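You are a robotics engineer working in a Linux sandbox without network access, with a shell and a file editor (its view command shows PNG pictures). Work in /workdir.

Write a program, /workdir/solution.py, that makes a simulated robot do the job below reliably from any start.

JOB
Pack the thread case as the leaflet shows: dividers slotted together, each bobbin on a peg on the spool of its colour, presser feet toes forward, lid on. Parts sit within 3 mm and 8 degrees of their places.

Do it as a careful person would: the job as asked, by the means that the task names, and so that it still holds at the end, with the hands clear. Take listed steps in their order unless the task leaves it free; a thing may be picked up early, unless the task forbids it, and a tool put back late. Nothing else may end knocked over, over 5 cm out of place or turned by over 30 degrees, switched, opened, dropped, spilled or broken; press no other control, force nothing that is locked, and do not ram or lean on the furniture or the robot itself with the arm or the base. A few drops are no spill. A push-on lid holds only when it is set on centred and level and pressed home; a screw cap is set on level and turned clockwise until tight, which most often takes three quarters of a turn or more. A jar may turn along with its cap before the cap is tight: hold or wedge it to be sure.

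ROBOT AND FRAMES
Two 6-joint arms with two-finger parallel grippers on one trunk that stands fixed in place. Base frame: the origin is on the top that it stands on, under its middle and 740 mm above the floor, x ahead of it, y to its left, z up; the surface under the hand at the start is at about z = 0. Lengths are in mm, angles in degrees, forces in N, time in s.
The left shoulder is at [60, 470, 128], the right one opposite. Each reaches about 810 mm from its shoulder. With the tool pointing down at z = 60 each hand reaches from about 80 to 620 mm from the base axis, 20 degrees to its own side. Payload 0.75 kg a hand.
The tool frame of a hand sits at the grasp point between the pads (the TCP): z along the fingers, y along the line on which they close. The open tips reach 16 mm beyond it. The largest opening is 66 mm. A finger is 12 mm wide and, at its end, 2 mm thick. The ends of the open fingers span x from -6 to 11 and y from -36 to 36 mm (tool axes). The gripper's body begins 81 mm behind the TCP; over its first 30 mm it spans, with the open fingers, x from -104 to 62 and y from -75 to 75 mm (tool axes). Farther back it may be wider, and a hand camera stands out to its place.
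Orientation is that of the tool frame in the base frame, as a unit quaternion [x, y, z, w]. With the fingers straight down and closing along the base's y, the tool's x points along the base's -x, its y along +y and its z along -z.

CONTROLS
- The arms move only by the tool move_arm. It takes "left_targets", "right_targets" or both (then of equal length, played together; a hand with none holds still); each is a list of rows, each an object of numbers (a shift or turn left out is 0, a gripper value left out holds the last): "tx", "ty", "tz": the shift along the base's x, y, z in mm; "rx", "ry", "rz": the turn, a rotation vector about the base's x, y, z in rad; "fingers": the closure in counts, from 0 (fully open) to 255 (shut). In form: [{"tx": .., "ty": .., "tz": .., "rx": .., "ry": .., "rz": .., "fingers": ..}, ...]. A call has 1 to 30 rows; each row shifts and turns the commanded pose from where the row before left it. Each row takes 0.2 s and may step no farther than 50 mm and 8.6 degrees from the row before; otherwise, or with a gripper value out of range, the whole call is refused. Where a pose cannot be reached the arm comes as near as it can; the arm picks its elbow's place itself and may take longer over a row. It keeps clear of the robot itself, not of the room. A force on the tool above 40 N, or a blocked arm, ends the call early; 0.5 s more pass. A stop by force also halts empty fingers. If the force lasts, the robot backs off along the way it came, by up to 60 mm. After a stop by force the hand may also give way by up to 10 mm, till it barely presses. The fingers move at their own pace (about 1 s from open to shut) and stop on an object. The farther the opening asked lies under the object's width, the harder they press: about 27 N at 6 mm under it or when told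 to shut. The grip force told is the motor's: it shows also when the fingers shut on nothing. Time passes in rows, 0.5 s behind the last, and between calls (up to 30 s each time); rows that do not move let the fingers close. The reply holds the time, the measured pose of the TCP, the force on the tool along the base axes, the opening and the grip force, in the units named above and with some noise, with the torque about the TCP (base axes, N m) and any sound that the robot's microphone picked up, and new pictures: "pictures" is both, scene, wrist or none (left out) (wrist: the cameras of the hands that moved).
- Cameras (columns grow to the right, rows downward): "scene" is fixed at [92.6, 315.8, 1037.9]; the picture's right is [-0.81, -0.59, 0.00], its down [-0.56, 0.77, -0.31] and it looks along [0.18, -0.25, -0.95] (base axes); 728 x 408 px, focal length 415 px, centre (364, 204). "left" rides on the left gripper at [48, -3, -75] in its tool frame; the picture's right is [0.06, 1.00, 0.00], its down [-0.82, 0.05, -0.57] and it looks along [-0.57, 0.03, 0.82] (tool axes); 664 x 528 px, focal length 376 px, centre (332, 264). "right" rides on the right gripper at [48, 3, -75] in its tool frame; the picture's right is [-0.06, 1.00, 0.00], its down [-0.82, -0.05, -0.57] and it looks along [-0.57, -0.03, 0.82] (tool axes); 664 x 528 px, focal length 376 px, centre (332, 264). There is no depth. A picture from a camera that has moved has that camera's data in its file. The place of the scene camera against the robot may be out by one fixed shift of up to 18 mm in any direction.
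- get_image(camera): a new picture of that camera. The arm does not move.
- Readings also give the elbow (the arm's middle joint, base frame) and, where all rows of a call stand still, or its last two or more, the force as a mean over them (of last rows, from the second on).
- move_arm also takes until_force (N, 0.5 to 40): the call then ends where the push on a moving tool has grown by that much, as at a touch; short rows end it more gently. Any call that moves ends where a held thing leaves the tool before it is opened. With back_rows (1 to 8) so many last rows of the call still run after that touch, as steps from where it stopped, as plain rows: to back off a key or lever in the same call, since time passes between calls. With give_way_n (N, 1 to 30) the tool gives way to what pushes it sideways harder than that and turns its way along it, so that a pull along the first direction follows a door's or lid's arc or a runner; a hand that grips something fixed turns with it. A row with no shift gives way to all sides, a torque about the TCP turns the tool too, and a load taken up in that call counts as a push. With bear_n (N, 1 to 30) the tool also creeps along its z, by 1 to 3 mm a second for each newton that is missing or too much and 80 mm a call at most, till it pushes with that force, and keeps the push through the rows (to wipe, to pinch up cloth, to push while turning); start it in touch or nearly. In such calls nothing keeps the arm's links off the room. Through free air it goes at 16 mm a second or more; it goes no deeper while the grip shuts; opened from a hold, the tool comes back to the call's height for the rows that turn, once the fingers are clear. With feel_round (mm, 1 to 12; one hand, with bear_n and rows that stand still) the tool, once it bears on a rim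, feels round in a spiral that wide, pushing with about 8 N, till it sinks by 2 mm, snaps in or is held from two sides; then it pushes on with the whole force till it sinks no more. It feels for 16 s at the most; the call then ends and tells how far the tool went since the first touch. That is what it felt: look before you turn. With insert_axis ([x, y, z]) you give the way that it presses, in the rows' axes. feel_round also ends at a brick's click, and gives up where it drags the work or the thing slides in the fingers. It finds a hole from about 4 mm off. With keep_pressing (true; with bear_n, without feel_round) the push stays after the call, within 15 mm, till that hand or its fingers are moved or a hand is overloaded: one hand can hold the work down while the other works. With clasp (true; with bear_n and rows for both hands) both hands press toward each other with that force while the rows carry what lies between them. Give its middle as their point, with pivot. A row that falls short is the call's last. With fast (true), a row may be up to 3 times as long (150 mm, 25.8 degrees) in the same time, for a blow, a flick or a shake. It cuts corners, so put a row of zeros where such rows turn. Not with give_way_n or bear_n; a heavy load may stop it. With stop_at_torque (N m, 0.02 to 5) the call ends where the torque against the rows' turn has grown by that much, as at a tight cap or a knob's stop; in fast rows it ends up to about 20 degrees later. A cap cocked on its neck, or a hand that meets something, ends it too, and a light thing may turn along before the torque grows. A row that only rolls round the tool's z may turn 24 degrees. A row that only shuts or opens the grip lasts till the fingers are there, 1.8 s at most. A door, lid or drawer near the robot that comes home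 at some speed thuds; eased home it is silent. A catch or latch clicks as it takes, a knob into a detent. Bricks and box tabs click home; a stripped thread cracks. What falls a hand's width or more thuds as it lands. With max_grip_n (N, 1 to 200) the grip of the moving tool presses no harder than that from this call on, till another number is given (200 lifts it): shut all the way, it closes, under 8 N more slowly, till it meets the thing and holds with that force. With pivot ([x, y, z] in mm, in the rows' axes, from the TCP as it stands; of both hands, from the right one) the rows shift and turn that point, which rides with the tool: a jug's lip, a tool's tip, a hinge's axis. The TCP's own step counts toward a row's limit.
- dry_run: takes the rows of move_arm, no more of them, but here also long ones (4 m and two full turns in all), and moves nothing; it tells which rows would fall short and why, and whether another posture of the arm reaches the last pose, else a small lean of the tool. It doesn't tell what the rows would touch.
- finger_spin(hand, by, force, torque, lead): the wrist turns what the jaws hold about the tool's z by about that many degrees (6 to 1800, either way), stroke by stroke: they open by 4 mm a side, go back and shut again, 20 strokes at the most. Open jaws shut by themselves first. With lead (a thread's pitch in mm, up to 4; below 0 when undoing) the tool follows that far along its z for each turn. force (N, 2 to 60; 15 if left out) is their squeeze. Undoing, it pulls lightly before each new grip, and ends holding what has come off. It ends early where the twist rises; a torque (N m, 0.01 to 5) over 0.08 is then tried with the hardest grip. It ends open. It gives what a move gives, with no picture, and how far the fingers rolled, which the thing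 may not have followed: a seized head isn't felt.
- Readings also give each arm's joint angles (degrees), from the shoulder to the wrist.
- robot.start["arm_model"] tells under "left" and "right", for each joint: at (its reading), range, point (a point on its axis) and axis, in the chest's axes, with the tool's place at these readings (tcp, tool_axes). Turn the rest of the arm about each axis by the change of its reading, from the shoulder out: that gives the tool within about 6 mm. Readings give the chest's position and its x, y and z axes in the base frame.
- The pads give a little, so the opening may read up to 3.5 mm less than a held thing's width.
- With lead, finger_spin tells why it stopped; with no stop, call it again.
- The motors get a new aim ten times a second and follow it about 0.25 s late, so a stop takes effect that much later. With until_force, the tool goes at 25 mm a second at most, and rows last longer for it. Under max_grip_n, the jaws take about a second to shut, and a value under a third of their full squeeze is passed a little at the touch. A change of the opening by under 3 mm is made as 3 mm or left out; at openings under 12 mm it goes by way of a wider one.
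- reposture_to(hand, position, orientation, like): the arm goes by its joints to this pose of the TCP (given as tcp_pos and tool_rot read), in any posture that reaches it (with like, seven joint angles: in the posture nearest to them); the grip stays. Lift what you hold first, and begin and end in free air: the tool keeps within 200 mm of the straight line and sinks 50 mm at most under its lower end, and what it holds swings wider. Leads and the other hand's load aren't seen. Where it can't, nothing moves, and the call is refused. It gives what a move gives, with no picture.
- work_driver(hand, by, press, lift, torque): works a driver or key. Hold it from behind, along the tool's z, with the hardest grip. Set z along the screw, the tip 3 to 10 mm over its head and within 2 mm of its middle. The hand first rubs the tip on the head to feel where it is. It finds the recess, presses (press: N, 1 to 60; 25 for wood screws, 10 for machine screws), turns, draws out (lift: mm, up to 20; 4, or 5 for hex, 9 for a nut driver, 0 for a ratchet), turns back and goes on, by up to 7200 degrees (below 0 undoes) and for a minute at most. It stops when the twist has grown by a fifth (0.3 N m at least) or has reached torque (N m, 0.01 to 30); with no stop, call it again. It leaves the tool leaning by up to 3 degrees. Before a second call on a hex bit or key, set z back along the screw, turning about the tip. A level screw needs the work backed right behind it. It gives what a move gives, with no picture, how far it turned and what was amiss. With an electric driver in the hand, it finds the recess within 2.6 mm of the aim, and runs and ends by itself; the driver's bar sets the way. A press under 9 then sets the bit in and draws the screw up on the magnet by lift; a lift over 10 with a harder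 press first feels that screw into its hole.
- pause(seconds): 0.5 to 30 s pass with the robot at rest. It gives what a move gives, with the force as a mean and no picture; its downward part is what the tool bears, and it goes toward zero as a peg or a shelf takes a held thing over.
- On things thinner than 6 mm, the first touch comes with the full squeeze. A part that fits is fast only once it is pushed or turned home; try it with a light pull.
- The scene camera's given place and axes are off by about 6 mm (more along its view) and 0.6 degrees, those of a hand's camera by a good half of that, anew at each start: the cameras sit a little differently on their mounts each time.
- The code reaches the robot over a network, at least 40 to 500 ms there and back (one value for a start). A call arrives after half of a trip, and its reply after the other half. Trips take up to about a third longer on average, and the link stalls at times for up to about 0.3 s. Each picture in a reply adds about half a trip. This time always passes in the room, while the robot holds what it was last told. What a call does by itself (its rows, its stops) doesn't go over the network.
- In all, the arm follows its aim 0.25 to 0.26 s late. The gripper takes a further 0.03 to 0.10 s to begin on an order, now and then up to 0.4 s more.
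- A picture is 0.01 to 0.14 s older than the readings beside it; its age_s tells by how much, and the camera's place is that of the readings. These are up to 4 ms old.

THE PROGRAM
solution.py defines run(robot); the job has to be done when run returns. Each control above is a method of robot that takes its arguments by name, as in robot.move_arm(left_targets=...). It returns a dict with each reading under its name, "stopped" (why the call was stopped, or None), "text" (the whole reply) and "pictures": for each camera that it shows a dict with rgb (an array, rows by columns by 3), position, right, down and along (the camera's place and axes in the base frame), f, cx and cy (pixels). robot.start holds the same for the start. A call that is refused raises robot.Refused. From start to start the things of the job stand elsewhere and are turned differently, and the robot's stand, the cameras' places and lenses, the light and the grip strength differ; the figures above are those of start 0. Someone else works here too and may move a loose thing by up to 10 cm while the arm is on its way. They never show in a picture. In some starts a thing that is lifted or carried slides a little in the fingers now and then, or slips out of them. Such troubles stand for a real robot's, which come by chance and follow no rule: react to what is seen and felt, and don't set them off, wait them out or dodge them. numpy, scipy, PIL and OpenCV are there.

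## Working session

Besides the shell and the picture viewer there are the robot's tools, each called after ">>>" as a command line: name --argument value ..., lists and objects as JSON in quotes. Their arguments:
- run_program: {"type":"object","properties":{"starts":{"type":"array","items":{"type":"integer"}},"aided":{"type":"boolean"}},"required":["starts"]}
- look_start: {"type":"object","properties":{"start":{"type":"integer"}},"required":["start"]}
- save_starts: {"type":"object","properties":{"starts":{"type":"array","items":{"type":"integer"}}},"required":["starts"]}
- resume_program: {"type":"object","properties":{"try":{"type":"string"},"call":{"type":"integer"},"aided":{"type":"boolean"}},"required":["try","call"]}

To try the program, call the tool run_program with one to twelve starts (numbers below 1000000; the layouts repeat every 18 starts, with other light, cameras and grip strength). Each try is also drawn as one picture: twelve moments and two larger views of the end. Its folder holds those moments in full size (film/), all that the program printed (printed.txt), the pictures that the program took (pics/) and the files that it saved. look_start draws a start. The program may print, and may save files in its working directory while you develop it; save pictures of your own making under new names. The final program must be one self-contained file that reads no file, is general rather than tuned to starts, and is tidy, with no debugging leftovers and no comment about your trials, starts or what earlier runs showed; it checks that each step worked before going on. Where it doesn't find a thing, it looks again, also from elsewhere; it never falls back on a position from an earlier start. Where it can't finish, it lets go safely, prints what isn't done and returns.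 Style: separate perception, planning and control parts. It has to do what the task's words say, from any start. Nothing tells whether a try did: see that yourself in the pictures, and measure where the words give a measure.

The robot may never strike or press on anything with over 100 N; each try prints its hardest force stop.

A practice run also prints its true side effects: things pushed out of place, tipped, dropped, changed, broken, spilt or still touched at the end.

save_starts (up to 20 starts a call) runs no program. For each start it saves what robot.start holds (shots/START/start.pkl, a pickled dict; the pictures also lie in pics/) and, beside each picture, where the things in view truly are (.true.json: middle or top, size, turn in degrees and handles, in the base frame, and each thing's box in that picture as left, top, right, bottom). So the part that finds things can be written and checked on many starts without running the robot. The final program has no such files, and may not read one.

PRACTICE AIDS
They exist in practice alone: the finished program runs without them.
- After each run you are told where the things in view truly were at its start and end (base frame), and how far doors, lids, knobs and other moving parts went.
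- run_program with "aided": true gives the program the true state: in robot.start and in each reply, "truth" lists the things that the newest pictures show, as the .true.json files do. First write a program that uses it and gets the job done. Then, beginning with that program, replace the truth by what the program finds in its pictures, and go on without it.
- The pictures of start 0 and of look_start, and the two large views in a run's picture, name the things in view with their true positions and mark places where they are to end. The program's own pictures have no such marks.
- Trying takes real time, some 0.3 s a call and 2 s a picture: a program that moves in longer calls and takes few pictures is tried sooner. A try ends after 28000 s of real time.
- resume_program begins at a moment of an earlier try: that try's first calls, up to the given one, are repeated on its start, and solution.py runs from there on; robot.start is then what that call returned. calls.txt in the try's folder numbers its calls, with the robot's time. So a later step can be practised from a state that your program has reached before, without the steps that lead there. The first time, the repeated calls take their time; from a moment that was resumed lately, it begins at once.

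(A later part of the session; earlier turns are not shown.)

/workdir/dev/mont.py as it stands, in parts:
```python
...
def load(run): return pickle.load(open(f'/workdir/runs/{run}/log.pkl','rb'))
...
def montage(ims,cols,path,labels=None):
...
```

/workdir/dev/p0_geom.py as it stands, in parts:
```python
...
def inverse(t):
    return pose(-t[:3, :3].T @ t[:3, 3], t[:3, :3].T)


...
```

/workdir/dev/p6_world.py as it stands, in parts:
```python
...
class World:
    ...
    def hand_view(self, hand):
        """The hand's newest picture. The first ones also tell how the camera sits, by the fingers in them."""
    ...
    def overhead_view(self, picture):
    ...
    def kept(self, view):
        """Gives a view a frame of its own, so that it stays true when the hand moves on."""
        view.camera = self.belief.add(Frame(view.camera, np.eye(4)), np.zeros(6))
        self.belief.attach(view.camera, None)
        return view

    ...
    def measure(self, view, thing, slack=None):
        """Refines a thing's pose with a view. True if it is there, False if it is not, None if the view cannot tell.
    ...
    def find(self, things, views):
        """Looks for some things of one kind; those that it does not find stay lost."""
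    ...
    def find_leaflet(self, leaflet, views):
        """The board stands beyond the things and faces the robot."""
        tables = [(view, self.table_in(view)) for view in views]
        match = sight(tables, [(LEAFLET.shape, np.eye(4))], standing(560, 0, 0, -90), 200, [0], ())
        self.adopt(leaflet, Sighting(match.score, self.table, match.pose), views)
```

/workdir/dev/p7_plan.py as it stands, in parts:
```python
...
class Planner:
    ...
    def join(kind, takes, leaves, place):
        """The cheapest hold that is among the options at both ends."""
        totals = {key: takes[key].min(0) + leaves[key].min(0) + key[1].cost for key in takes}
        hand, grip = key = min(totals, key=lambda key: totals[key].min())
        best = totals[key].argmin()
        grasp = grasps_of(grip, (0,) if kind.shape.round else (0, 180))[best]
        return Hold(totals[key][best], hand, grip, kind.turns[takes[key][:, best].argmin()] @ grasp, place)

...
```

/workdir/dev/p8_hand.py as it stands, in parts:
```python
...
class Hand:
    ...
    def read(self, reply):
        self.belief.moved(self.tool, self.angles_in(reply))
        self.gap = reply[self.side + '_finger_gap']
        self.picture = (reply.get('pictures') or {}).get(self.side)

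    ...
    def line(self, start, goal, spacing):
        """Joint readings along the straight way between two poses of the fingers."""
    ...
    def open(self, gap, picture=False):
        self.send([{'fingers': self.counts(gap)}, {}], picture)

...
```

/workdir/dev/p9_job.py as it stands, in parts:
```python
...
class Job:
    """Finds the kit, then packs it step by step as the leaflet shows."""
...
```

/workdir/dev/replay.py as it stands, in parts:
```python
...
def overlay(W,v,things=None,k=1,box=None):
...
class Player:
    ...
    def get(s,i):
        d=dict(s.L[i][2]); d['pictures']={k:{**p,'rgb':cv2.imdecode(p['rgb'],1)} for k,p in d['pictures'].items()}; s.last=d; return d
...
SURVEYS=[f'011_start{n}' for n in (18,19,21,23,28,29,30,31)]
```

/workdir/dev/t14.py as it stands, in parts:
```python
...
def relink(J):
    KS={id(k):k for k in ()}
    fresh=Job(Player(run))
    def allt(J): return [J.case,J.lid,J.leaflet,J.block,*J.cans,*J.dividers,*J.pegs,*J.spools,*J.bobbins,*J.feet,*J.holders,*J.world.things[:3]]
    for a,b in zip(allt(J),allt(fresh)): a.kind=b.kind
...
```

```bash
cd /workdir/dev; cat p6_world.py p9_job.py t13.py t14.py replay.py par.sh x_rec.py build.py core.py mont.py
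```

```text
# ============================================================================
# Perception: the things on the table
# ============================================================================

class Thing(Frame):
    """A part, holder or fixture. Its parent is the table, the thing that carries it, or a tool."""

    def __init__(self, name, kind):
        self.name, self.kind, self.parent, self.local, self.lost = name, kind, None, None, True

    def rides_on(self, other):
        return self is other or isinstance(self.parent, Thing) and self.parent.rides_on(other)

    def rides_on_table(self):
        return self.parent.rides_on_table() if isinstance(self.parent, Thing) else not isinstance(self.parent, Tool)

    def level(self):
        """A frame with upright axes at the thing's middle, in the thing's own frame."""
        return pose(self.kind.shape.middle, self.pose[:3, :3].T)


class Sighting:
    """Where a thing may be: how well it matches there, what it rests on, and its pose on the table."""

    def __init__(self, score, parent, t):
        self.score, self.parent, self.pose = score, parent, t


class World:
    """Keeps the belief about all things up to date with the pictures."""

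    RESTING = (0.15, 0.3, 0.3)
    SURE, LIKELY = 0.75, 0.42

    def __init__(self, belief, hands):
        self.belief, self.hands, self.things = belief, hands, []
        self.table = belief.add(Frame(None, np.eye(4)), (0.001, 0.001, 1.5, 0.1, 0.1, 0.001))
        self.overhead, self.finger_fits, self.false_leads = None, {hand: 0 for hand in hands}, []
        self.set(Thing('pole', POLE), self.table, standing(-8, 0), 0.1, 0.1)
        for hand in hands:
            self.set(Thing('arm base', ARM_BASE), self.table, standing(*hand.linkage.shoulder[:2]), 0.1, 0.1)

    # -- the things -----------------------------------------------------------

    def set(self, thing, parent, local, mm, degrees, resting=RESTING):
        """Takes a thing to rest at a pose, with a doubt about its place and heading."""
        thing.parent, thing.local, thing.lost = parent, local, False
        self.belief.put(thing, parent, local, (mm, mm, *resting, degrees), thing.level())
        if thing not in self.things:
            self.things.append(thing)

    def known(self):
        lost = [thing for thing in self.things if thing.lost]
        return [thing for thing in self.things if not any(thing.rides_on(other) for other in lost)]

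    def load_of(self, thing):
        """What a thing carries, as bodies in its frame."""
        riders = [other for other in self.things if other is not thing and other.rides_on(thing) and not other.lost]
        return [(other.kind.shape, inverse(thing.pose) @ other.pose) for other in riders if other.kind is not LID]

    def bodies(self, frame, but=None):
        """Shape and pose in a frame of each thing that can hide another; glass does not."""
        base = inverse(frame.pose)
        return [(thing.kind.shape, base @ thing.pose) for thing in self.known() if thing is not but and thing.kind is not LID]

    # -- views ----------------------------------------------------------------

    def table_in(self, view):
        return inverse(view.camera.pose) @ self.table.pose

    def balanced(self, view):
        table = self.table_in(view)
        pixels = np.argwhere(view.free[::BALANCE_GRID, ::BALANCE_GRID])[:, ::-1] * float(BALANCE_GRID)
        eye, rays = inverse(table)[:3, 3], view.rays(pixels) @ table[:3, :3]
        x, y, _ = (eye + rays * eye[2] / np.maximum(-rays[:, 2:], 1e-3)).T
        pixels = pixels[(x > AREA[0][0]) & (x < AREA[0][1]) & (np.abs(y) < 560)]
        if len(pixels) > 20:
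            balance(view, self.bodies(view.camera), table[:3, 2], pixels)
        return view

    def hand_view(self, hand):
        """The hand's newest picture. The first ones also tell how the camera sits, by the fingers in them."""
        view = View(hand.picture, hand.camera)
        if self.finger_fits[hand] < 4 and hand.gap > 60:
            self.finger_fits[hand] += 1
            fit = fit_edges(view, lambda t: finger_edges(hand.gap), *self.belief.guess(hand.camera, hand.tool))
            self.belief.observe(hand.camera, hand.tool, fit)
        hide_fingers(view, hand.camera.local, hand.gap)
        return self.balanced(view)

    def overhead_view(self, picture):
        if self.overhead is None:
            axes = Rotation.from_matrix(np.array([picture['right'], picture['down'], picture['along']]).T).as_matrix()
            self.overhead = self.belief.add(Frame(None, pose(picture['position'], axes)), (9, 9, 12, 0.5, 0.5, 0.5))
        view = View(picture, self.overhead)
        for hand in self.hands:
            tool, joints, _ = hand.linkage.frames(hand.tool.q)
            chain = apply(inverse(self.overhead.pose), [*joints[1:4], apply(tool, (-10, 0, -100)), tool[:3, 3]])
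            for a, b, width in zip(chain, chain[1:], (130, 110, 130, 120)):
                ends = np.round(view.project(np.array([a, b]))).astype(int)
                cv2.line(view.free, *map(tuple, ends.tolist()), 0, int(width * view.f / a[2]))
        return self.balanced(view)

    def kept(self, view):
        """Gives a view a frame of its own, so that it stays true when the hand moves on."""
        view.camera = self.belief.add(Frame(view.camera, np.eye(4)), np.zeros(6))
        self.belief.attach(view.camera, None)
        return view

    def discard(self, views):
        for view in views:
            if view.camera is not self.overhead:
                self.belief.remove(view.camera)

    # -- measuring ------------------------------------------------------------

    def measure(self, view, thing, slack=None):
        """Refines a thing's pose with a view. True if it is there, False if it is not, None if the view cannot tell.

        With a slack (a doubt, and the pose in the thing that it is about) it may have been shifted by about that much.
        """
        shape, table, others = thing.kind.shape, self.table_in(view), self.bodies(view.camera, thing)
        guess, cov = self.belief.guess(view.camera, thing)
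        doubt = np.sqrt(np.trace(cov[:3, :3]) / 2)
        if view.shows(apply(guess, thing.kind.skin)).mean() < np.clip((doubt - 2) / 8, 0.02, 0.6):
            return None
        if doubt > 6 and thing.rides_on_table():
            now = inverse(self.table.pose) @ thing.pose
            footing = standing(*now[:2, 3])
            group = [(body, inverse(footing) @ now @ t) for body, t in [(shape, np.eye(4))] + self.load_of(thing)]
            guess = table @ slide(view, table, group, footing, 2.5 * doubt, [0], ()).pose @ group[0][1]

        def edges(t):
            return visible_edges(view, shape, t, others, table[:3, 2])

        fit, shifted = fit_edges(view, edges, guess, 2 * cov), False
        if slack:
            spread = carry_step(slack[1]) * slack[0]
            wide = fit_edges(view, edges, guess, 2 * cov + spread @ spread.T)
            shifted = wide is not None and (fit is None or wide.match > 1.12 * fit.match + 0.02)
            fit = wide if shifted else fit
        t = guess if fit is None else fit.pose
        match, weight = Stencil(view, [(shape, np.eye(4))], t, table[:3, 2], others, 900).scores(t[None])[:, 0]
        there = fit is not None and fit.match > 0.13 and match + fit.match > np.clip(doubt / 12, 0.3, 0.55)
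        self.last = (fit.match if fit else 0), match, weight, shifted
        if there:
            if shifted:
                self.belief.loosen(thing, *slack)
            self.belief.observe(view.camera, thing, fit)
        return True if there else False if weight > 2 else None

    def face_case(self, case, views):
        """Turns the case's frame so that its label is in front. Gives how clearly the views tell."""
        evidence = []
        for turn in (np.eye(4), standing(0, 0, 0, 180)):
            evidence.append(0)
            for view in views:
                t = inverse(view.camera.pose) @ case.pose @ turn
                others = self.bodies(view.camera, case) + [(CASE.shape, t @ standing(0, 0, 0, 180))]
                if apply(inverse(t), (0, 0, 0))[1] < -90 and view.shows(apply(t, LABEL.hull)).any():
                    match, weight = Stencil(view, [(LABEL, np.eye(4))], t, t[:3, 2], others).scores(t[None])[:, 0]
                    evidence[-1] += match * weight
        if evidence[1] > evidence[0]:
            self.belief.turn(case, standing(0, 0, 0, 180))
        self.last = evidence
        return abs(evidence[0] - evidence[1])

    # -- searching ------------------------------------------------------------

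    def support(self, xy):
        """What lies under a point of the table, and the height of its top there."""
        best = self.table, 0.0
        for thing in self.known():
            if thing.kind in (CASE, RACK, BOBBIN_STRIP, PEG_STRIP):
                t = inverse(thing.pose) @ self.table.pose
                height = 200 - thing.kind.shape.cast(apply(t, (*xy, 200)), -t[None, :3, 2])[0][0]
                best = (thing, height) if height > best[1] else best
        return best

    def vacant(self, points, kind):
        """Which points over the table are not taken by a known thing; a small part may be in the case or under the glass."""
        free = np.ones(points.shape[:-1], bool)
        for thing in self.known():
            shape = thing.kind.shape
            if thing.rides_on_table() and (thing.kind not in (CASE, LID) or kind.shape.radius > 50):
                local = apply(inverse(thing.pose) @ self.table.pose, np.insert(points[..., :2], 2, 10, -1))
                low, high = shape.hull.min(0) - (2, 2, 90), shape.hull.max(0) + (2, 2, 90)
                inside = ((local > low) & (local < high)).all(-1)
                if tilt_of(thing.pose) > 30:
                    inside &= np.linalg.norm(local - shape.middle, axis=-1) < shape.radius
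                elif shape.round:
                    inside &= np.linalg.norm(local[..., :2], axis=-1) < high[0]
                free &= ~inside
        for other, spot in self.false_leads:
            free &= (other is not kind) | (np.linalg.norm(points[..., :2] - spot, axis=-1) > 15)
        return free

    def seats_for(self, kind):
        """The empty seats of the holders that take this kind."""
        seats = [(holder, seat) for holder in self.known() for holder_kind, poses, kinds in SEATS
                 if holder.kind is holder_kind and kind in kinds for seat in poses]
        return [(holder, seat) for holder, seat in seats
                if not any(thing.parent is holder and np.linalg.norm((thing.local - seat)[:3, 3]) < 9 for thing in self.known())]

    def sightings(self, kind, views, rests, load=()):
        """Where a thing of this kind may be, in its holders' seats or on the table in one of some rests."""
        views, others, found = [(view, self.table_in(view)) for view in views], self.bodies(self.table), []
        group = [(kind.shape, np.eye(4)), *load]
        for holder, seat in self.seats_for(kind):
            found.append((holder, sight(views, group, inverse(self.table.pose) @ holder.pose @ seat, 0, [0], others), np.eye(4)))
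        for xy in spots(views, kind.mark, 12, lambda points: self.vacant(points, kind)) if rests else ():
            parent, height = self.support(xy)
            for rest in rests:
                period = 360 if load or tilt_of(rest) > 1 else 1 if kind.shape.round else 360 / len(kind.turns)
                match = sight(views, [(shape, rest @ t) for shape, t in group], standing(*xy, height),
                              0.4 * kind.mark.radius + 2, np.arange(0, period, 20), others)
                if self.vacant(apply(match.pose @ rest, kind.shape.middle), kind):
                    found.append((parent, match, rest))
        found = sorted(found, key=lambda each: -each[1].score)[:8]
        return [Sighting(match.score + outline_match(match, kind.shape, rest, others), parent, match.pose @ rest)
                for parent, match, rest in found if match.score > 0.05]

    def adopt(self, thing, sighting, views):
        """Takes a sighting for true and refines it with the views, the nearest first."""
        views = sorted(views, key=lambda view: np.linalg.norm(view.camera.pose[:3, 3] - sighting.pose[:3, 3]))
        unsure = np.sqrt(np.trace(self.belief.guess(None, views[0].camera)[1][:3, :3])) > 12
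        local = inverse(sighting.parent.pose) @ self.table.pose @ sighting.pose
        self.set(thing, sighting.parent, local, 20 if unsure else 2.5 + thing.kind.shape.radius / 40, 4)
        for view in views[:8]:
            self.measure(view, thing)

    def find(self, things, views):
        """Looks for some things of one kind; those that it does not find stay lost."""
        kind, left = things[0].kind, list(things)
        load = self.load_of(things[0]) if things[0] in self.things else kind.load
        found = self.sightings(kind, views, kind.rests[:1], load)
        if sum(sighting.score > self.SURE for sighting in found) < len(left) and len(kind.rests) > 1:
            tumbled = self.sightings(kind, views, kind.rests[1:], load)
            found += [Sighting(sighting.score - 0.08, sighting.parent, sighting.pose) for sighting in tumbled]
        self.found = sorted(found, key=lambda sighting: -sighting.score)
        taken = []
        for sighting in self.found:
            middle = apply(sighting.pose, kind.shape.middle)
            if left and sighting.score > self.LIKELY and all(np.linalg.norm(middle - other) > 20 for other in taken):
                self.adopt(left.pop(0), sighting, views)
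                taken.append(middle)
        return not left

    def find_leaflet(self, leaflet, views):
        """The board stands beyond the things and faces the robot."""
        tables = [(view, self.table_in(view)) for view in views]
        match = sight(tables, [(LEAFLET.shape, np.eye(4))], standing(560, 0, 0, -90), 200, [0], ())
        self.adopt(leaflet, Sighting(match.score, self.table, match.pose), views)


# ============================================================================
# The job
# ============================================================================

class Job:
    """Finds the kit, then packs it step by step as the leaflet shows."""

    ATTEMPTS = 7

    def __init__(self, robot):
        self.robot, belief = robot, Belief()
        self.hands = [Hand(robot, side, belief) for side in ('left', 'right')]
        self.world = World(belief, self.hands)
        self.planner, self.parked, self.places = Planner(self.world), set(), {}
        self.case, self.lid, self.leaflet = Thing('case', CASE), Thing('lid', LID), Thing('leaflet', LEAFLET)
        self.block = Thing('foot block', BLOCK)
        self.cans = [Thing('oil bottle', OIL), Thing('pin tin', TIN)]
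        self.dividers = [Thing('long divider', LONG_DIVIDER)] + [Thing('short divider', SHORT_DIVIDER) for _ in range(2)]
        self.pegs = [Thing('peg', PEG) for _ in range(3)]
        self.spools, self.bobbins, self.feet = ([Thing(f'{colour} {name}', kind) for colour, kind in kinds.items()]
                                                for name, kinds in (('spool', SPOOLS), ('bobbin', BOBBINS), ('foot', FEET)))
        self.holders = [Thing('rack', RACK), Thing('peg strip', PEG_STRIP), Thing('bobbin strip', BOBBIN_STRIP)]

    # -- moving about ---------------------------------------------------------

    def park(self, hand):
        if hand not in self.parked:
            hand.follow(self.planner.route(hand, heading((250, 560 * hand.sign, 280), 25 * hand.sign, 0), hand.gap))
            self.parked.add(hand)

    def look(self, hand, goal, gap=None):
        """Takes one hand to a pose, with the other out of its way, and gives the view from there."""
        self.park(self.hands[hand is self.hands[0]])
        self.parked.discard(hand)
        hand.follow(self.planner.route(hand, goal, gap or hand.gap), None if hand.held else gap, picture=True)
        return self.world.hand_view(hand)

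    def look_at(self, hand, point, distance, wish=lambda tools: 0):
        return self.look(hand, self.planner.vantage(hand, point, distance, wish), None if hand.held else WIDEST)

    # -- finding things -------------------------------------------------------

    def overhead(self):
        for hand in self.hands:
            self.park(hand)
        return self.world.overhead_view(self.robot.get_image(camera='scene')['pictures']['scene'])

    def sweep(self, hand):
        """Views of the hand's half of the table."""
        poses = [heading((x, 235 * hand.sign, 327), 0, pitch) for x, pitch in ((440, 12), (380, 0), (220, 0), (60, 0))]
        return [self.world.kept(self.look(hand, goal, WIDEST)) for goal in poses]

    def study_case(self, hand):
        """Views of the case from three sides; they also teach the hand's own errors."""
        views = []
        for distance, way in ((340, (0, hand.sign, 0)), (300, (1, 0, 0)), (280, (0, -hand.sign, 0))):
            way = self.case.pose[:3, :3] @ way
            view = self.look_at(hand, self.case.pose[:3, 3], distance, lambda tools: 3 * tools[:, :3, 0] @ way)
            self.world.measure(view, self.case)
            views.append(self.world.kept(view))
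        return views

    def survey(self):
        world, views = self.world, [self.overhead()]
        world.find_leaflet(self.leaflet, views)
        if not world.find([self.case], views):
            views += [view for hand in self.hands for view in self.sweep(hand)]
            if not world.find([self.case], views):
                raise Setback('the case is not to be seen')
        for hand in self.hands:
            views += self.study_case(hand) + self.sweep(hand)
        self.park(self.hands[1])
        self.take_stock(views)

    def take_stock(self, views):
        world = self.world
        world.face_case(self.case, views)
        singles = [*self.spools, self.block, *self.cans, *self.holders, self.lid, self.dividers[0], *self.bobbins]
        for things in [[thing] for thing in singles] + [self.dividers[1:], self.pegs] + [[foot] for foot in self.feet]:
            world.find(things, views)
        world.find_leaflet(self.leaflet, views)


def run(robot):
    Job(robot).survey()
from replay import *
for run in [SURVEYS[int(a)] for a in sys.argv[1:]]:
    r=Player(run); J=Job(r); keep=[]; line=[]
    J.take_stock=lambda views,*a: keep.extend(views)
    m0=World.measure
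    def m(self,v,th,*a):
        self.last=None; x=m0(self,v,th); line.append('%.2f/%.2f'%self.last[:2] if self.last else '-'); return x
    World.measure=m; J.survey(); World.measure=m0
    print(run,*line,[np.sqrt(np.diag(J.world.belief.cov)[J.world.belief.slots[h.tool]])[:6].round(1).tolist() for h in J.hands])
    truth=[t for e in r.L for t in (e[2].get('truth') or [])]; U=[]
    for t in truth:
        if not any(u['name']==t['name'] and u['centre']==t['centre'] for u in U): U.append(t)
    del J.take_stock; J.robot=None
    for h in J.hands: h.robot=None
    pickle.dump((J,keep,U),open(f'/tmp/s_{run}.pkl','wb'))
print(sorted({u['name'] for u in U}))
from replay import *
def relink(J):
    KS={id(k):k for k in ()}
    fresh=Job(Player(run))
    def allt(J): return [J.case,J.lid,J.leaflet,J.block,*J.cans,*J.dividers,*J.pegs,*J.spools,*J.bobbins,*J.feet,*J.holders,*J.world.things[:3]]
    for a,b in zip(allt(J),allt(fresh)): a.kind=b.kind
NM={'case':'thread case','peg':'bobbin peg'}
for run in [SURVEYS[int(a)] for a in sys.argv[1:]]:
    J,views,U=pickle.load(open(f'/tmp/s_{run}.pkl','rb')); relink(J); W=J.world; line=[]; t0=time.time()
    f0=World.find; off=J.case.pose[:2,3]-U[0]['centre'][:2]
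    def f(self,things,views):
        if not line: line.append('label %s yaw err %.0f'%(np.round(W.last),wrap(yaw_of(J.case.pose)-U[0]['yaw'])))
        r=f0(self,things,views); s=[]
        for th in things:
            if th.lost: s.append('LOST'); continue
            c=apply(th.pose,th.kind.shape.middle); nm=NM.get(th.name,th.name.replace(' foot',' presser foot'))
            e=[(np.linalg.norm(c[:2]-off-u['centre'][:2]),wrap(yaw_of(th.pose)-u['yaw'],360/len(th.kind.turns)),u['tilt']) for u in U if u['name']==nm]
            if e:
                e=min(e)
                if e[0]>4.5: s.append('E%.0f'%e[0])
                if abs(e[1])>6 and not th.kind.shape.round: s.append('Y%.0f'%e[1])
                if e[2] or tilt_of(th.pose)>10: s.append('T%d/%d'%(tilt_of(th.pose),e[2]))
        mids=[]; sc=[]
        for g in self.found:
            m=apply(g.pose,things[0].kind.shape.middle)
            if all(np.linalg.norm(m-o)>20 for o in mids): mids.append(m); sc.append('%d'%(100*g.score))
        line.append(''.join(w[:2] for w in things[0].name.split())+' '+'/'.join(sc[:len(things)+1])+''.join(' '+x for x in s)); return r
    World.find=f; J.take_stock(views); World.find=f0
    print(run[4:],', '.join(line),step_of(inverse(J.leaflet.pose)@J.holders[1].pose)[:2].round(),'t=%d'%(time.time()-t0),flush=True)
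    pickle.dump((J,views,U),open(f'/tmp/d_{run}.pkl','wb'))
from core import *
import pickle,time,sys
from mont import *
np.set_printoptions(suppress=True,linewidth=200,precision=2)
RUNS=('007_start0','008_start1','008_start3','008_start6','008_start10','008_start11','008_start13')
class Fake: pass
def setup(run):
    st,LOG,MV=load(run); r=Fake(); r.start=st; B=Belief(); H={s:Hand(r,s,B) for s in ('left','right')}; W=World(B,list(H.values()))
    for h in H.values(): B.moved(h.tool,h.tool.angles(pose((250,h.sign*560,280),spin(2,h.sign*25)@spin(1,180))))
    return W,H,LOG
def hview(W,H,e):
    h=H[e['side']]; W.belief.moved(h.tool,e['q']); h.gap=e['gap']; h.picture=e['picture']
    return W.kept(W.hand_view(h))
def overlay(W,v,things=None,k=1,box=None):
    im=(255*(np.clip(v.rgb,0,255)/255)**.8).astype(np.uint8); pts=[]
    for th in things or W.known():
        t=inverse(v.camera.pose)@th.pose
        if v.shows(apply(t,th.kind.shape.hull)).any():
            P,_,_=visible_edges(v,th.kind.shape,t,W.bodies(v.camera,th),W.table_in(v)[:3,2],most=700); pts.append(v.project(apply(t,P)))
    if box=='auto':
        th=things[0]; m=apply(inverse(v.camera.pose)@th.pose,th.kind.shape.middle); c=v.project(m); h=th.kind.shape.radius/m[2]*v.f*1.2; k=k/(2*h); box=(c[0]-h,c[1]-h,c[0]+h,c[1]+h)
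    if box is None: box=(0,0,im.shape[1],im.shape[0])
    M=np.array([[k,0,-box[0]*k],[0,k,-box[1]*k]],float)
    im=cv2.warpAffine(im,M,(int(round((box[2]-box[0])*k)),int(round((box[3]-box[1])*k))),flags=cv2.INTER_CUBIC)
    for p in (np.vstack(pts+[np.zeros((0,2))])-box[:2])*k: cv2.circle(im,(int(p[0]*16),int(p[1]*16)),8,(0,255,255),-1,cv2.LINE_AA,4)
    return im if v.camera is W.overhead else np.ascontiguousarray(im[::-1,::-1])
KINDS={'thread case':CASE,'long divider':LONG_DIVIDER,'short divider':SHORT_DIVIDER,'bobbin peg':PEG,'foot block':BLOCK,'oil bottle':OIL,'pin tin':TIN,
 **{c+' spool':k for c,k in SPOOLS.items()},**{c+' bobbin':k for c,k in BOBBINS.items()},**{c+' presser foot':k for c,k in FEET.items()}}
class Player:
    Refused=RuntimeError
    def __init__(s,run):
        s.L=[]; f=open(f'/workdir/runs/{run}/rec.pkl','rb')
        try:
            while 1: s.L.append(pickle.load(f))
        except EOFError: pass
        s.n=0; s.start=s.get(0)
    def get(s,i):
        d=dict(s.L[i][2]); d['pictures']={k:{**p,'rgb':cv2.imdecode(p['rgb'],1)} for k,p in d['pictures'].items()}; s.last=d; return d
    def __getattr__(s,name):
        if name.startswith('_'): raise AttributeError(name)
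        def call(**kw):
            s.n+=1
            if s.n>=len(s.L) or s.L[s.n][0]!=name: raise EOFError(f'replay diverged at {s.n} {name}')
            return s.get(s.n)
        return call
SURVEYS=[f'011_start{n}' for n in (18,19,21,23,28,29,30,31)]
#!/bin/bash
# par.sh script a b : runs script with two argument lists in parallel
export OMP_NUM_THREADS=1 OPENBLAS_NUM_THREADS=1
python $1 $2 > /tmp/o1 2>&1 &
python $1 $3 > /tmp/o2 2>&1; wait; cat /tmp/o1 /tmp/o2
# ---- development only: records every reply, so that a try can be replayed offline
import pickle as _pk, traceback as _tb, time as _time
class _Rec:
    def __init__(s,robot): s.r=robot; s.start=robot.start; s.Refused=robot.Refused; s.f=open('rec.pkl','wb'); s.n=0; s.put('start',{},robot.start)
    def put(s,name,kw,rep):
        d=dict(rep); d['pictures']={k:{**p,'rgb':cv2.imencode('.png',np.ascontiguousarray(p['rgb']),[cv2.IMWRITE_PNG_COMPRESSION,1])[1]} for k,p in (rep.get('pictures') or {}).items()}
        _pk.dump((name,kw,d),s.f); s.f.flush(); s.last=rep
    def __getattr__(s,name):
        f=getattr(s.r,name)
        def call(**kw):
            rep=f(**kw); s.n+=1; s.put(name,kw,rep); return rep
        return call
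_run=run
def run(robot):
    global REC
    REC=_Rec(robot)
    try: _run(REC)
    except Exception: print(_tb.format_exc()[-900:])
    print('calls',REC.n,'cpu %.0f'%_time.process_time())
# usage: build.py [tail ...]  -> writes ../solution.py (parts + optional dev tails)
import glob,sys
src=''.join(open(f).read() for f in sorted(glob.glob('/workdir/dev/p[0-9]_*.py')))
for t in sys.argv[1:]: src+='\n\n'+open(f'/workdir/dev/{t}.py').read()
compile(src,'solution.py','exec')
open('/workdir/solution.py','w').write(src); print(len(src.splitlines()),'lines')
# dev loader: executes the parts in order into this namespace
import glob,os
for _f in sorted(glob.glob('/workdir/dev/p[0-9]_*.py')):
    exec(compile(open(_f).read(),_f,'exec'))
import pickle,sys,numpy as np,cv2
def load(run): return pickle.load(open(f'/workdir/runs/{run}/log.pkl','rb'))
def pic(r):
    p=r['pictures']
    for k in ('left','right','scene'):
        if k in p: return p[k]
def montage(ims,cols,path,labels=None):
    h=max(i.shape[0] for i in ims); w=max(i.shape[1] for i in ims)
    rows=(len(ims)+cols-1)//cols
    out=np.zeros((rows*h,cols*w,3),np.uint8)
    for k,i in enumerate(ims):
        y,x=(k//cols)*h,(k%cols)*w
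        out[y:y+i.shape[0],x:x+i.shape[1]]=i
        if labels: cv2.putText(out,str(labels[k]),(x+3,y+14),0,0.45,(255,255,0),1)
    cv2.imwrite(path,out[:,:,::-1])
def zoom(im,box,k,rot=False):
    x0,y0,x1,y1=box
    c=cv2.resize(im[y0:y1,x0:x1],None,fx=k,fy=k,interpolation=cv2.INTER_CUBIC)
    return np.ascontiguousarray(c[::-1,::-1]) if rot else c
```

```bash
cd /workdir/dev; cat p7_plan.py p8_hand.py
```

```text
# ============================================================================
# Planning: where a hand fits, how to hold a part, and the way there
# ============================================================================

class Setback(Exception):
    """A step did not work out; the caller looks again and tries anew."""


BITE = np.array([0, 0, 11.0])
WIDEST = 65.9
BACK_WALL = Shape([((-900, 900), (183, 260), (0, 900), PAPER)])


def heading(position, yaw, pitch):
    """A tool pose that points down, with the fingers leaning ahead by a pitch."""
    return pose(position, spin(2, yaw) @ spin(1, 180 - pitch))


@functools.lru_cache(None)
def gripper_points(gap):
    """Points on the fingers' ends, and on the rest of the gripper, in the tool frame."""
    fingers = [lattice(((-4.9 - 0.37 * up, 4.9 + 0.2 * up), (gap / 2, gap / 2 + 1.5 + 0.45 * up), (16 - up, 16 - up)), 4 + up / 8)
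               for up in range(0, 44, 4)]
    roots = lattice(((-30, 30), (gap / 2, gap / 2 + 25), (-78, -36)), 14)
    boxes = (((-38, 38), (-75, 75), (-115, -78)), ((-104, -38), (-22, 22), (-125, -81)),
             ((36, 66), (-17, 17), (-105, -70)), ((-40, 40), (-40, 40), (-250, -115)))
    fingers = np.vstack(fingers)
    return (np.vstack([fingers, fingers * (1, -1, 1)]),
            np.vstack([roots, roots * (1, -1, 1)] + [lattice(box, 16) for box in boxes]))


@functools.lru_cache(None)
def grasps_of(grip, flips):
    """The tool poses, in a part's frame, that meet a grip."""
    poses = [heading((0, 0, 0), 90 * (1 - grip.axis) + flip, pitch) for flip in flips for pitch in np.arange(-180, 180, 7.5)]
    return np.array([pose(grip.point) @ t @ pose(-BITE) for t in poses])


class Relief:
    """How high things stand over each millimetre of the table, widened by several margins."""

    MARGINS = (0.6, 2, 4, 8, 16)
    CORNER, SIZE = np.array([-200, -800]), np.array([1100, 1600])

    def __init__(self, bodies):
        solids = sorted((apply(t, solid) for shape, t in bodies for solid in shape.solids), key=lambda solid: solid[:, 2].max())
        self.maps = np.zeros((len(self.MARGINS), *self.SIZE[::-1]), np.uint16)
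        for layer, margin in zip(self.maps, self.MARGINS):
            layer[:] = 5 * margin
            for solid in solids:
                outline = cv2.convexHull(np.round((solid[:, :2] - self.CORNER) * 16).astype(np.int32))
                height = int(10 * (solid[:, 2].max() + 0.6 * margin))
                cv2.fillConvexPoly(layer, outline, height, shift=4)
                cv2.polylines(layer, [outline], True, height, max(int(2 * margin - 1), 1), shift=4)

    def room(self, poses, points):
        """For each pose, how many of the margins the points keep."""
        placed = points.astype(np.float32) @ poses[:, :3, :3].transpose(0, 2, 1).astype(np.float32)
        placed += (poses[:, None, :3, 3] - np.r_[self.CORNER - 0.5, 0]).astype(np.float32)
        x, y = (np.clip(placed[..., i].astype(np.int32), 0, self.SIZE[i] - 1) for i in (0, 1))
        cells, heights = y * self.SIZE[0] + x, 10 * placed[..., 2]
        kept, left = np.zeros(len(poses), int), np.arange(len(poses))
        for layer in self.maps:
            left = left[(heights[left] > layer.ravel()[cells[left]]).all(1)]
            kept[left] += 1
        return kept


class Place:
    """Where a part is to rest: a pose in a parent, and how deep it sinks in there."""

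    def __init__(self, parent, local, depth=0.0):
        self.parent, self.local, self.depth = parent, local, depth

    @property
    def pose(self):
        return self.parent.pose @ self.local


class Hold:
    """A way to take a part to a place: the hand, the grip, and the tool's pose in the part."""

    def __init__(self, cost, hand, grip, grasp, place):
        self.cost, self.hand, self.grip, self.grasp, self.place = cost, hand, grip, grasp, place


class Planner:
    FINGER_COSTS = np.array([np.inf, 3, 1, 0.3, 0, 0])
    BODY_COSTS = np.array([np.inf, np.inf, np.inf, 4, 0.8, 0])
    TRAVEL_HEIGHT, RELAY_COST = 110, 9

    def __init__(self, world):
        self.world = world

    def relief(self, but=None):
        things = [thing for thing in self.world.known() if thing.rides_on_table() and thing is not but]
        return Relief([(thing.kind.shape, thing.pose) for thing in things]
                      + [(BACK_WALL, thing.pose) for thing in things if thing.kind is LEAFLET])

    @staticmethod
    def strain(hand, tools, bend=15):
        """How awkward each tool pose is for an arm; infinite where it cannot be reached."""
        q = hand.tool.angles(tools)
        lean = np.degrees(np.arccos(np.clip(-tools[..., 2, 2], -1, 1)))
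        excess = np.stack([lean / 30, (61 - q[..., 2]) / 18, (q[..., 2] - 150) / 10, (np.abs(q[..., 3]) - 60) / 60,
                           (35 - q[..., 4]) / 15, (q[..., 4] - 110) / 10, (np.abs(q[..., 5]) - 145) / 15])
        return np.where(hand.linkage.allows(q, bend) & (lean < 72), (np.maximum(excess, 0) ** 2).sum(0), np.inf)

    def stances(self, hand, relief, tools, gap, rise):
        """The cost of coming straight down on each tool pose; without a relief, for the arm alone."""
        cost = np.full(tools.shape[:-2], np.inf)
        down = tools[..., 2, 2] < -0.3
        cost[down] = np.maximum(self.strain(hand, tools[down]), 0.7 * self.strain(hand, raised(tools[down], rise), 10))
        if relief is not None:
            for points, costs in zip(gripper_points(round(min(gap, WIDEST))), (self.FINGER_COSTS, self.BODY_COSTS)):
                usable = np.isfinite(cost)
                cost[usable] += costs[relief.room(tools[usable], points)]
        return cost

    def options(self, kind, t, hands, relief, spread, rise):
        """For a part at a pose: the costs of all grasps (by the part's turn and the grasp) for each hand and grip."""
        flips = (0,) if kind.shape.round else (0, 180)
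        return {(hand, grip): self.stances(hand, relief, t @ kind.turns[:, None] @ grasps_of(grip, flips), grip.width + spread, rise)
                for hand in hands for grip in kind.grips}

    @staticmethod
    def join(kind, takes, leaves, place):
        """The cheapest hold that is among the options at both ends."""
        totals = {key: takes[key].min(0) + leaves[key].min(0) + key[1].cost for key in takes}
        hand, grip = key = min(totals, key=lambda key: totals[key].min())
        best = totals[key].argmin()
        grasp = grasps_of(grip, (0,) if kind.shape.round else (0, 180))[best]
        return Hold(totals[key][best], hand, grip, kind.turns[takes[key][:, best].argmin()] @ grasp, place)

    def direct(self, thing, place, hands):
        kind, relief = thing.kind, self.relief(thing)
        takes = self.options(kind, thing.pose, hands, relief, kind.spread, 30)
        return self.join(kind, takes, self.options(kind, place.pose, hands, relief, 5, place.depth + 25), place)

    def free_spots(self, relief, radius):
        """Bare spots of the table between the arms, those that both reach best first."""
        bare = (relief.maps[0, ::10, ::10] < 10).astype(np.uint8)
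        room = 10 * cv2.distanceTransform(bare, cv2.DIST_L2, 5)[::3, ::3]
        spots = np.stack(np.meshgrid(*(np.arange(0, size, 30) for size in Relief.SIZE)), -1) + Relief.CORNER
        x, y = np.moveaxis(spots, -1, 0)
        merit = np.minimum(room - radius, 45) * 3 - np.hypot(x - 60, np.abs(y) + 470)
        usable = (room > radius + 14) & (x > 40) & (x < 520) & (np.abs(y) < 340)
        return spots[usable][np.argsort(-merit[usable])]

    def stopovers(self, thing, relief):
        """Places on the table where a part may be set down on its way."""
        kind, spots = thing.kind, []
        for spot in self.free_spots(relief, np.linalg.norm(kind.shape.hull[:, :2], axis=1).max()):
            if all(np.linalg.norm(spot - other) > 55 for other in spots):
                spots.append(spot)
        lying = tilt_of(thing.pose) > 30
        poses = [standing(*spot, 0, yaw) @ rest for spot in spots[:14] for rest in kind.rests[:1 + 3 * lying]
                 for yaw in ([0] if kind.shape.round and tilt_of(rest) < 1 else range(0, 360, 30))]
        return [Place(self.world.table, t) for t in poses]

    def transfer(self, thing, place):
        """The hold that takes a part to its place or, if there is no good one, to a stopover."""
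        hands, kind, relief = self.world.hands, thing.kind, self.relief(thing)
        takes = self.options(kind, thing.pose, hands, relief, kind.spread, 30)
        leaves = self.options(kind, place.pose, hands, relief, 5, place.depth + 25)
        best = self.join(kind, takes, leaves, place)
        if best.cost < self.RELAY_COST + 3:
            return best

        def via(stop, among):
            there = self.options(kind, stop.pose, hands, among, kind.spread, 30)
            first = self.join(kind, takes, there, stop)
            first.cost += self.join(kind, there, leaves, place).cost + self.RELAY_COST
            return first

        rough = sorted((via(stop, None) for stop in self.stopovers(thing, relief)), key=lambda hold: hold.cost)
        best = min([best] + [via(hold.place, relief) for hold in rough[:12]], key=lambda hold: hold.cost)
        if not np.isfinite(best.cost):
            raise Setback(f'no way to take the {thing.name} to its place')
        return best

    def turn_at(self, hand, place, relief=None):
        """The cost of setting the held part down at a place, and its best turn there."""
        kind = hand.held.kind
        tools = place.pose @ kind.turns @ inverse(hand.held.local)
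        costs = self.stances(hand, relief or self.relief(), tools, hand.gap + 5, place.depth + 25)
        costs = costs + np.nan_to_num(np.abs(hand.tool.angles(tools) - hand.tool.q)[:, 5]) / 500
        return costs.min(), kind.turns[costs.argmin()]

    def vantage(self, hand, point, distance, wish=lambda tools: 0):
        """A tool pose from which the camera sees a point clear of the fingers."""
        ahead = hand.camera.local[:3, 3] + distance * np.array([-np.sin(0.3), 0, np.cos(0.3)])
        tools = np.array([heading(point, yaw, pitch) @ pose(-ahead) for yaw in range(0, 360, 15) for pitch in range(-15, 60, 15)])
        costs = self.stances(hand, self.relief(), tools, WIDEST, 0) + wish(tools)
        costs = costs + np.nan_to_num(np.abs(hand.tool.angles(tools) - hand.tool.q).max(1)) / 150
        if not np.isfinite(costs.min()):
            raise Setback(f'the {hand.side} hand has no view of that spot')
        return tools[costs.argmin()]

    def route(self, hand, goal, gap):
        """Joint readings for the way up, across and down to a tool pose."""
        relief, start = self.relief(), hand.tool.pose
        points = [cloud for width in {gap, hand.gap} for cloud in gripper_points(round(width))]
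        points = np.vstack(points + ([apply(hand.held.local, hand.held.kind.skin)] if hand.held else []))
        lowest = [apply(t, points)[:, 2].min() for t in (start, goal)]
        near = np.linalg.norm(apply(start, points) - apply(goal, points), axis=1).max() < 110
        for level in [0] * int(near) + list(self.TRAVEL_HEIGHT + np.array([0, 25, 60, 110, 170])):
            ends = [hand.linkage.pulled_in(raised(t, level - low)) if low < level else t for t, low in zip((start, goal), lowest)]
            a, b = hand.tool.angles(ends[0]) if lowest[0] < level else hand.tool.q, hand.tool.angles(ends[1])
            if hand.linkage.allows(b, 6) and np.isfinite(a).all():
                across = np.array([hand.tool.pose_at(q) for q in np.linspace(a, b, int(np.abs(a - b).max() / 2) + 3)])
                room = relief.room(across, points)
                if room.min() >= min(4, room[0], room[-1]) and room[1:].min() >= 2:
                    return (hand.line(start, ends[0], 40) if lowest[0] < level else []) + [b] + \
                        (hand.line(ends[1], goal, 30) if lowest[1] < level else [])
        raise Setback(f'no clear way for the {hand.side} hand')


# ============================================================================
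# Control: one arm with its gripper and camera
# ============================================================================

class Hand:
    """Moves one arm by its joints, making up for their droop and friction."""

    PLAY = np.array([0.3, 0.19, 0.39, 0.12, 0.1, 0.27])
    PLAY_BY_LOAD = np.array([0, 0.07, 0, 0, 0, 0])
    DROOP = np.array([0, 0.06, 0.19, 0, 0.09, 0])
    DROOP_BY_LOAD = np.array([0, 0.14, 0.09, 0, 0, 0])

    def __init__(self, robot, side, belief):
        self.robot, self.side, self.belief = robot, side, belief
        self.linkage = Linkage(robot.start, side)
        self.sign = 1 if side == 'left' else -1
        self.tool = belief.add(Tool(self.linkage, self.angles_in(robot.start)), Tool.DOUBT)
        mount = pose((49, -2.7 * self.sign, -72.8), spin(0, -2.41 * self.sign) @ spin(1, -35.03) @ spin(2, 90 - 4.2 * self.sign))
        self.camera = belief.add(Frame(self.tool, mount), (3, 3, 5.5, 0.25, 0.25, 0.25))
        self.droop, self.aim, self.held = self.DROOP.copy(), None, None
        self.read(robot.start)

    def angles_in(self, reply):
        """The joint angles, from the joints' and the tool's readings together."""
        told = pose(reply[self.side + '_tcp_pos'], Rotation.from_quat(reply[self.side + '_tool_rot']).as_matrix())
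        q = np.delete(reply[self.side + '_joint angles'], 2)
        tool, slopes = self.linkage.tool(q), self.linkage.slopes(q)
        miss = np.r_[told[:3, 3] - tool[:3, 3], step_of(pose(rotation=told[:3, :3] @ tool[:3, :3].T))[3:]]
        return q + np.linalg.solve(slopes.T @ slopes + 6 * np.eye(6), slopes.T @ miss)

    def read(self, reply):
        self.belief.moved(self.tool, self.angles_in(reply))
        self.gap = reply[self.side + '_finger_gap']
        self.picture = (reply.get('pictures') or {}).get(self.side)

    def anchor(self):
        """Gives the arm a command that is known exactly, right where it stands."""
        self.aim = self.tool.q - self.droop_at(self.tool.q)
        tool = self.linkage.tool(self.aim)
        self.read(self.robot.reposture_to(hand=self.side, position=tool[:3, 3].tolist(),
                                          orientation=Rotation.from_matrix(tool[:3, :3]).as_quat().tolist(),
                                          like=np.insert(self.tool.q, 2, 0).tolist()))

    def droop_at(self, q):
        return self.droop + self.DROOP_BY_LOAD * self.linkage.loads(q)

    def aim_for(self, q, lead):
        aim = q - self.droop_at(q) + lead * (self.PLAY + self.PLAY_BY_LOAD * np.abs(self.linkage.loads(q)))
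        aim[2] = max(aim[2], Linkage.STRAIGHT + 5)
        return aim

    def rows_between(self, aims):
        tools = [self.linkage.tool(aim) for aim in aims]
        return np.array([np.r_[b[:3, 3] - a[:3, 3], Rotation.from_matrix(b[:3, :3] @ a[:3, :3].T).as_rotvec()]
                         for a, b in zip(tools, tools[1:])])

    def follow(self, path, gap=None, picture=False, free=True):
        """Goes through a list of joint readings. Only a free move teaches the arm its droop."""
        if self.aim is None:
            self.anchor()
        rows, last, lead = [], self.tool.q, np.zeros(6)
        for q in path:
            lead = np.clip(lead + (q - last) / 0.12, -1, 1)
            start, end = self.aim_for(last, lead), self.aim_for(q, lead)
            for count in itertools.count(max(1, int(np.abs(q - last).max() / 9))):
                leg = self.rows_between([self.aim] + list(np.linspace(start, end, count + 1)[1:]))
                if np.linalg.norm(leg[:, :3], axis=1).max() < 45 and np.linalg.norm(leg[:, 3:], axis=1).max() < 0.145:
                    break
            rows += [dict(zip(('tx', 'ty', 'tz', 'rx', 'ry', 'rz'), row.tolist())) for row in leg]
            last, self.aim = q, end
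        if gap is not None:
            rows[0]['fingers'] = self.counts(gap)
        self.send(rows + [{}], picture)
        if free:
            self.droop += (self.tool.q - last) * (0.25 + 0.6 * np.abs(lead))

    def send(self, rows, picture=False, **options):
        for first in range(0, len(rows), 30):
            wanted = 'wrist' if picture and first + 30 >= len(rows) else 'none'
            reply = self.robot.move_arm(**{self.side + '_targets': rows[first:first + 30]}, pictures=wanted, **options)
            self.read(reply)
            if reply['stopped'] or 'out of reach' in reply['text']:
                self.aim = None
                raise Setback(f'the {self.side} arm stopped: {reply["stopped"] or "out of reach"}')

    def line(self, start, goal, spacing):
        """Joint readings along the straight way between two poses of the fingers."""
        step = step_of(inverse(start) @ goal)
        count = int(max(np.linalg.norm(step[:3]), 4 * np.linalg.norm(step[3:])) / spacing) + 1
        path = [self.tool.angles(start @ nudge(step * share)) for share in np.arange(1, count + 1) / count]
        if not self.linkage.allows(np.array(path), 3).all():
            raise Setback(f'the {self.side} arm does not reach')
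        return path

    def glide(self, goal, spacing=12, **options):
        self.follow(self.line(self.tool.pose, goal, spacing), **options)

    def settle(self, goal, points, within):
        """Small moves till some points of the tool are where the goal has them. A nearly right wrist is left alone."""
        for _ in range(5):
            now = self.tool.pose
            miss = apply(goal, points) - apply(now, points)
            if np.linalg.norm(miss * (1, 1, 0.4), axis=1).max() < within:
                return
            turn = step_of(pose(rotation=goal[:3, :3] @ now[:3, :3].T))[3:]
            if np.linalg.norm(turn[:2]) > 0.9:
                self.glide(goal)
                continue
            slopes = (carry_step(pose(now[:3, 3] - apply(now, points.mean(0)))) @ self.linkage.slopes(self.tool.q))[[0, 1, 2, 5]]
            step = np.linalg.solve(slopes[:, [0, 1, 2, 5]], np.r_[miss.mean(0), turn[2]])
            self.follow([self.tool.q + np.insert(step, 3, (0, 0))])

    def counts(self, gap):
        return float(np.clip(255 * (1 - gap / WIDEST), 0, 255))

    def open(self, gap, picture=False):
        self.send([{'fingers': self.counts(gap)}, {}], picture)

    def shut(self, force, picture=False):
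        self.send([{'fingers': 255}, {}], picture, max_grip_n=force)

    def snap(self):
        self.picture = self.robot.get_image(camera=self.side)['pictures'][self.side]
```

```bash
cd /workdir/dev; cat > t13.py <<'E'
from replay import *
for run in [SURVEYS[int(a)] for a in sys.argv[1:]]:
    t0=time.time(); r=Player(run); J=Job(r); W=J.world; views=[]; line=[]; n={h:0 for h in J.hands}
    for i in range(1,len(r.L)):
        name,kw,_=r.L[i]; d=r.get(i)
        for h in J.hands:
            if kw.get('hand')==h.side or h.side+'_targets' in kw:
                h.read(d)
                if h.picture:
                    v=W.hand_view(h); n[h]+=1
                    if n[h]<=3: W.last=None; W.measure(v,J.case); line.append('%.2f/%.2f'%W.last[:2] if W.last else '-')
                    views.append(W.kept(v))
        if name=='get_image':
            views.append(W.overhead_view(d['pictures']['scene'])); W.find_leaflet(J.leaflet,views); W.find([J.case],views)
            line.append('/'.join('%d'%(100*s.score) for s in W.found[:3])+' t=%d'%(time.time()-t0))
    print(run,*line,'t=%d'%(time.time()-t0),flush=True)
    truth=[t for e in r.L for t in (e[2].get('truth') or [])]; U=[]
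    for t in truth:
        if not any(u['name']==t['name'] and u['centre']==t['centre'] for u in U): U.append(t)
    J.robot=None
    for h in J.hands: h.robot=None
    pickle.dump((J,views,U),open(f'/tmp/s_{run}.pkl','wb'))
E
timeout 400 ./par.sh t13.py "0 1 2 3" "4 5 6 7"
```

```text
011_start18 128/25/20 t=2 0.52/0.84 0.48/0.82 0.42/0.78 0.45/0.79 0.43/0.82 0.45/0.82 t=3
011_start19 117/51/39 t=2 0.47/0.83 0.51/0.82 0.50/0.83 0.54/0.80 0.53/0.80 0.50/0.85 t=3
011_start21 114/35/30 t=2 0.50/0.83 0.51/0.80 0.43/0.73 0.37/0.72 0.42/0.73 0.42/0.81 t=3
011_start23 133/41/37 t=2 0.52/0.84 0.48/0.84 0.44/0.79 0.34/0.78 0.44/0.81 0.41/0.78 t=3
011_start28 109/23 t=2 0.31/0.60 0.19/0.44 0.25/0.48 0.59/0.83 0.52/0.85 0.46/0.81 t=3
011_start29 120/47/27 t=2 0.42/0.81 0.38/0.79 0.45/0.79 0.51/0.82 0.45/0.78 0.50/0.77 t=3
011_start30 117/48/44 t=2 0.46/0.85 0.40/0.73 0.41/0.72 0.37/0.78 0.49/0.77 0.53/0.81 t=3
011_start31 119/36/22 t=2 0.49/0.80 0.53/0.73 0.47/0.74 0.48/0.79 0.41/0.78 0.44/0.74 t=3
```

```bash
cd /workdir/dev; timeout 500 ./par.sh t14.py "0 1 2 3" "4 5 6 7"
```

```text
start18 label [3. 0.] yaw err 0, resp 104, tesp 85, pusp 106, fobl 139/48, oibo 111, piti 67, ra 119/33, pest 122/92, bost 108, li 92/36, lodi 107/56, rebo 98, tebo 74, pubo 79, shdi 117/114/85, pe 95/89/87/27, gofo 97/29, whfo 64/33, blfo 91/35 [ 17. -66.] t=34
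start19 label [ -5. -54.] yaw err 0, resp 102, tesp 96, pusp 110, fobl 115/56, oibo 102, piti 79, ra 118/45, pest 122/87, bost 120/27, li 86/23, lodi 101/25, rebo 101, tebo 74, pubo 81, shdi 124/122/22, pe 102/102/98, gofo 70/30, whfo 71/39, blfo 77/28 [  4. -55.] t=36
start21 label [   0. -108.] yaw err -0, resp 99, tesp 101, pusp 104, fobl 114/59, oibo 107, piti 71, ra 106/28, pest 93/84, bost 121, li 103/26, lodi 92/78, rebo 84, tebo 73, pubo 64, shdi 113/97/92, pe 102/80/66/39, gofo 84/27, whfo 43/29 E686 Y-142 T119/0, blfo 86/31 [-37. -61.] t=43
start23 label [  0. -52.] yaw err -0, resp 93, tesp 88, pusp 114, fobl 119/57 E6, oibo 95, piti 74, ra 106/25, pest 114/93, bost 124/33, li 97/43, lodi 93/69, rebo 97, tebo 78, pubo 84, shdi 112/98/83, pe 108/94/61/42 T66/66, gofo 81/33 E5, whfo 75, blfo 80/40 [ 15. -68.] t=34
start28 label [2. 0.] yaw err -179, resp 40/8 LOST, tesp 78 E13, pusp 68 E10, fobl 67/67 E17, oibo 83, piti 44, ra 88/55, pest 130/102, bost 103/26, li 72/29, lodi 17 LOST, rebo 43/38 E277 T90/0, tebo  LOST, pubo  LOST, shdi 22 LOST LOST, pe 42 E176 T66/0 LOST LOST, gofo 43/18 E18, whfo  LOST, blfo 47/45 E695 Y41 T100/0 [ -0. -49.] t=66
start29 label [  -1. -120.] yaw err -0, resp 102/23 E6, tesp 91, pusp 106, fobl 119/53, oibo 110, piti 68, ra 119/50, pest 119/106, bost 123/28, li 63/19, lodi 108/59, rebo 98, tebo 80, pubo 80, shdi 124/119/89 E5, pe 91/90/87, gofo 95, whfo 53/39 E401 Y-177 T93/0, blfo 67/43 [-20. -42.] t=38
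start30 label [  0. -17.] yaw err 179, resp 91, tesp 95, pusp 103, fobl 127/48, oibo 102, piti 83, ra 120/50, pest 120/99, bost 111/37, li 92, lodi 111/66, rebo 86, tebo 64, pubo 65, shdi 125/118/70, pe 92/83/79, gofo 85 E6, whfo 24 LOST, blfo 91/41 [ -6. -71.] t=30
start31 label [-20.  -1.] yaw err -179, resp 112/24, tesp 107 E6, pusp 92 E7, fobl 125/57, oibo 86, piti 69/25, ra 119/37, pest 125/96, bost 117, li 98/31, lodi 113/42 E5, rebo 95, tebo 62 E5, pubo 71, shdi 125/123/85 E5 E5, pe 94/89/81/29 T90/90, gofo 91/22, whfo 31/28 LOST, blfo 93/32 [ 12. -70.] t=39
```

```bash
cd /workdir/dev; cat > t15.py <<'E'
from replay import *
exec(open('t14.py').read().split('NM=')[0].split('\n',1)[1])
ims=[];lab=[]
for run in [SURVEYS[int(a)] for a in sys.argv[1:]]:
    J,views,U=pickle.load(open(f'/tmp/s_{run}.pkl','rb')); relink(J); W=J.world
    for i in (1,2,3,8,9,10):
        v=views[i]; ims.append(overlay(W,v,[J.case],260,'auto')); t=inverse(v.camera.pose)@J.case.pose
        lab.append('%s %d y%d'%(run[-2:],i,inverse(t)[1,3]))
montage(ims,6,'/workdir/v/a.png',lab)
E
python t15.py 0 4 6 7
```

```text
(no output)
```

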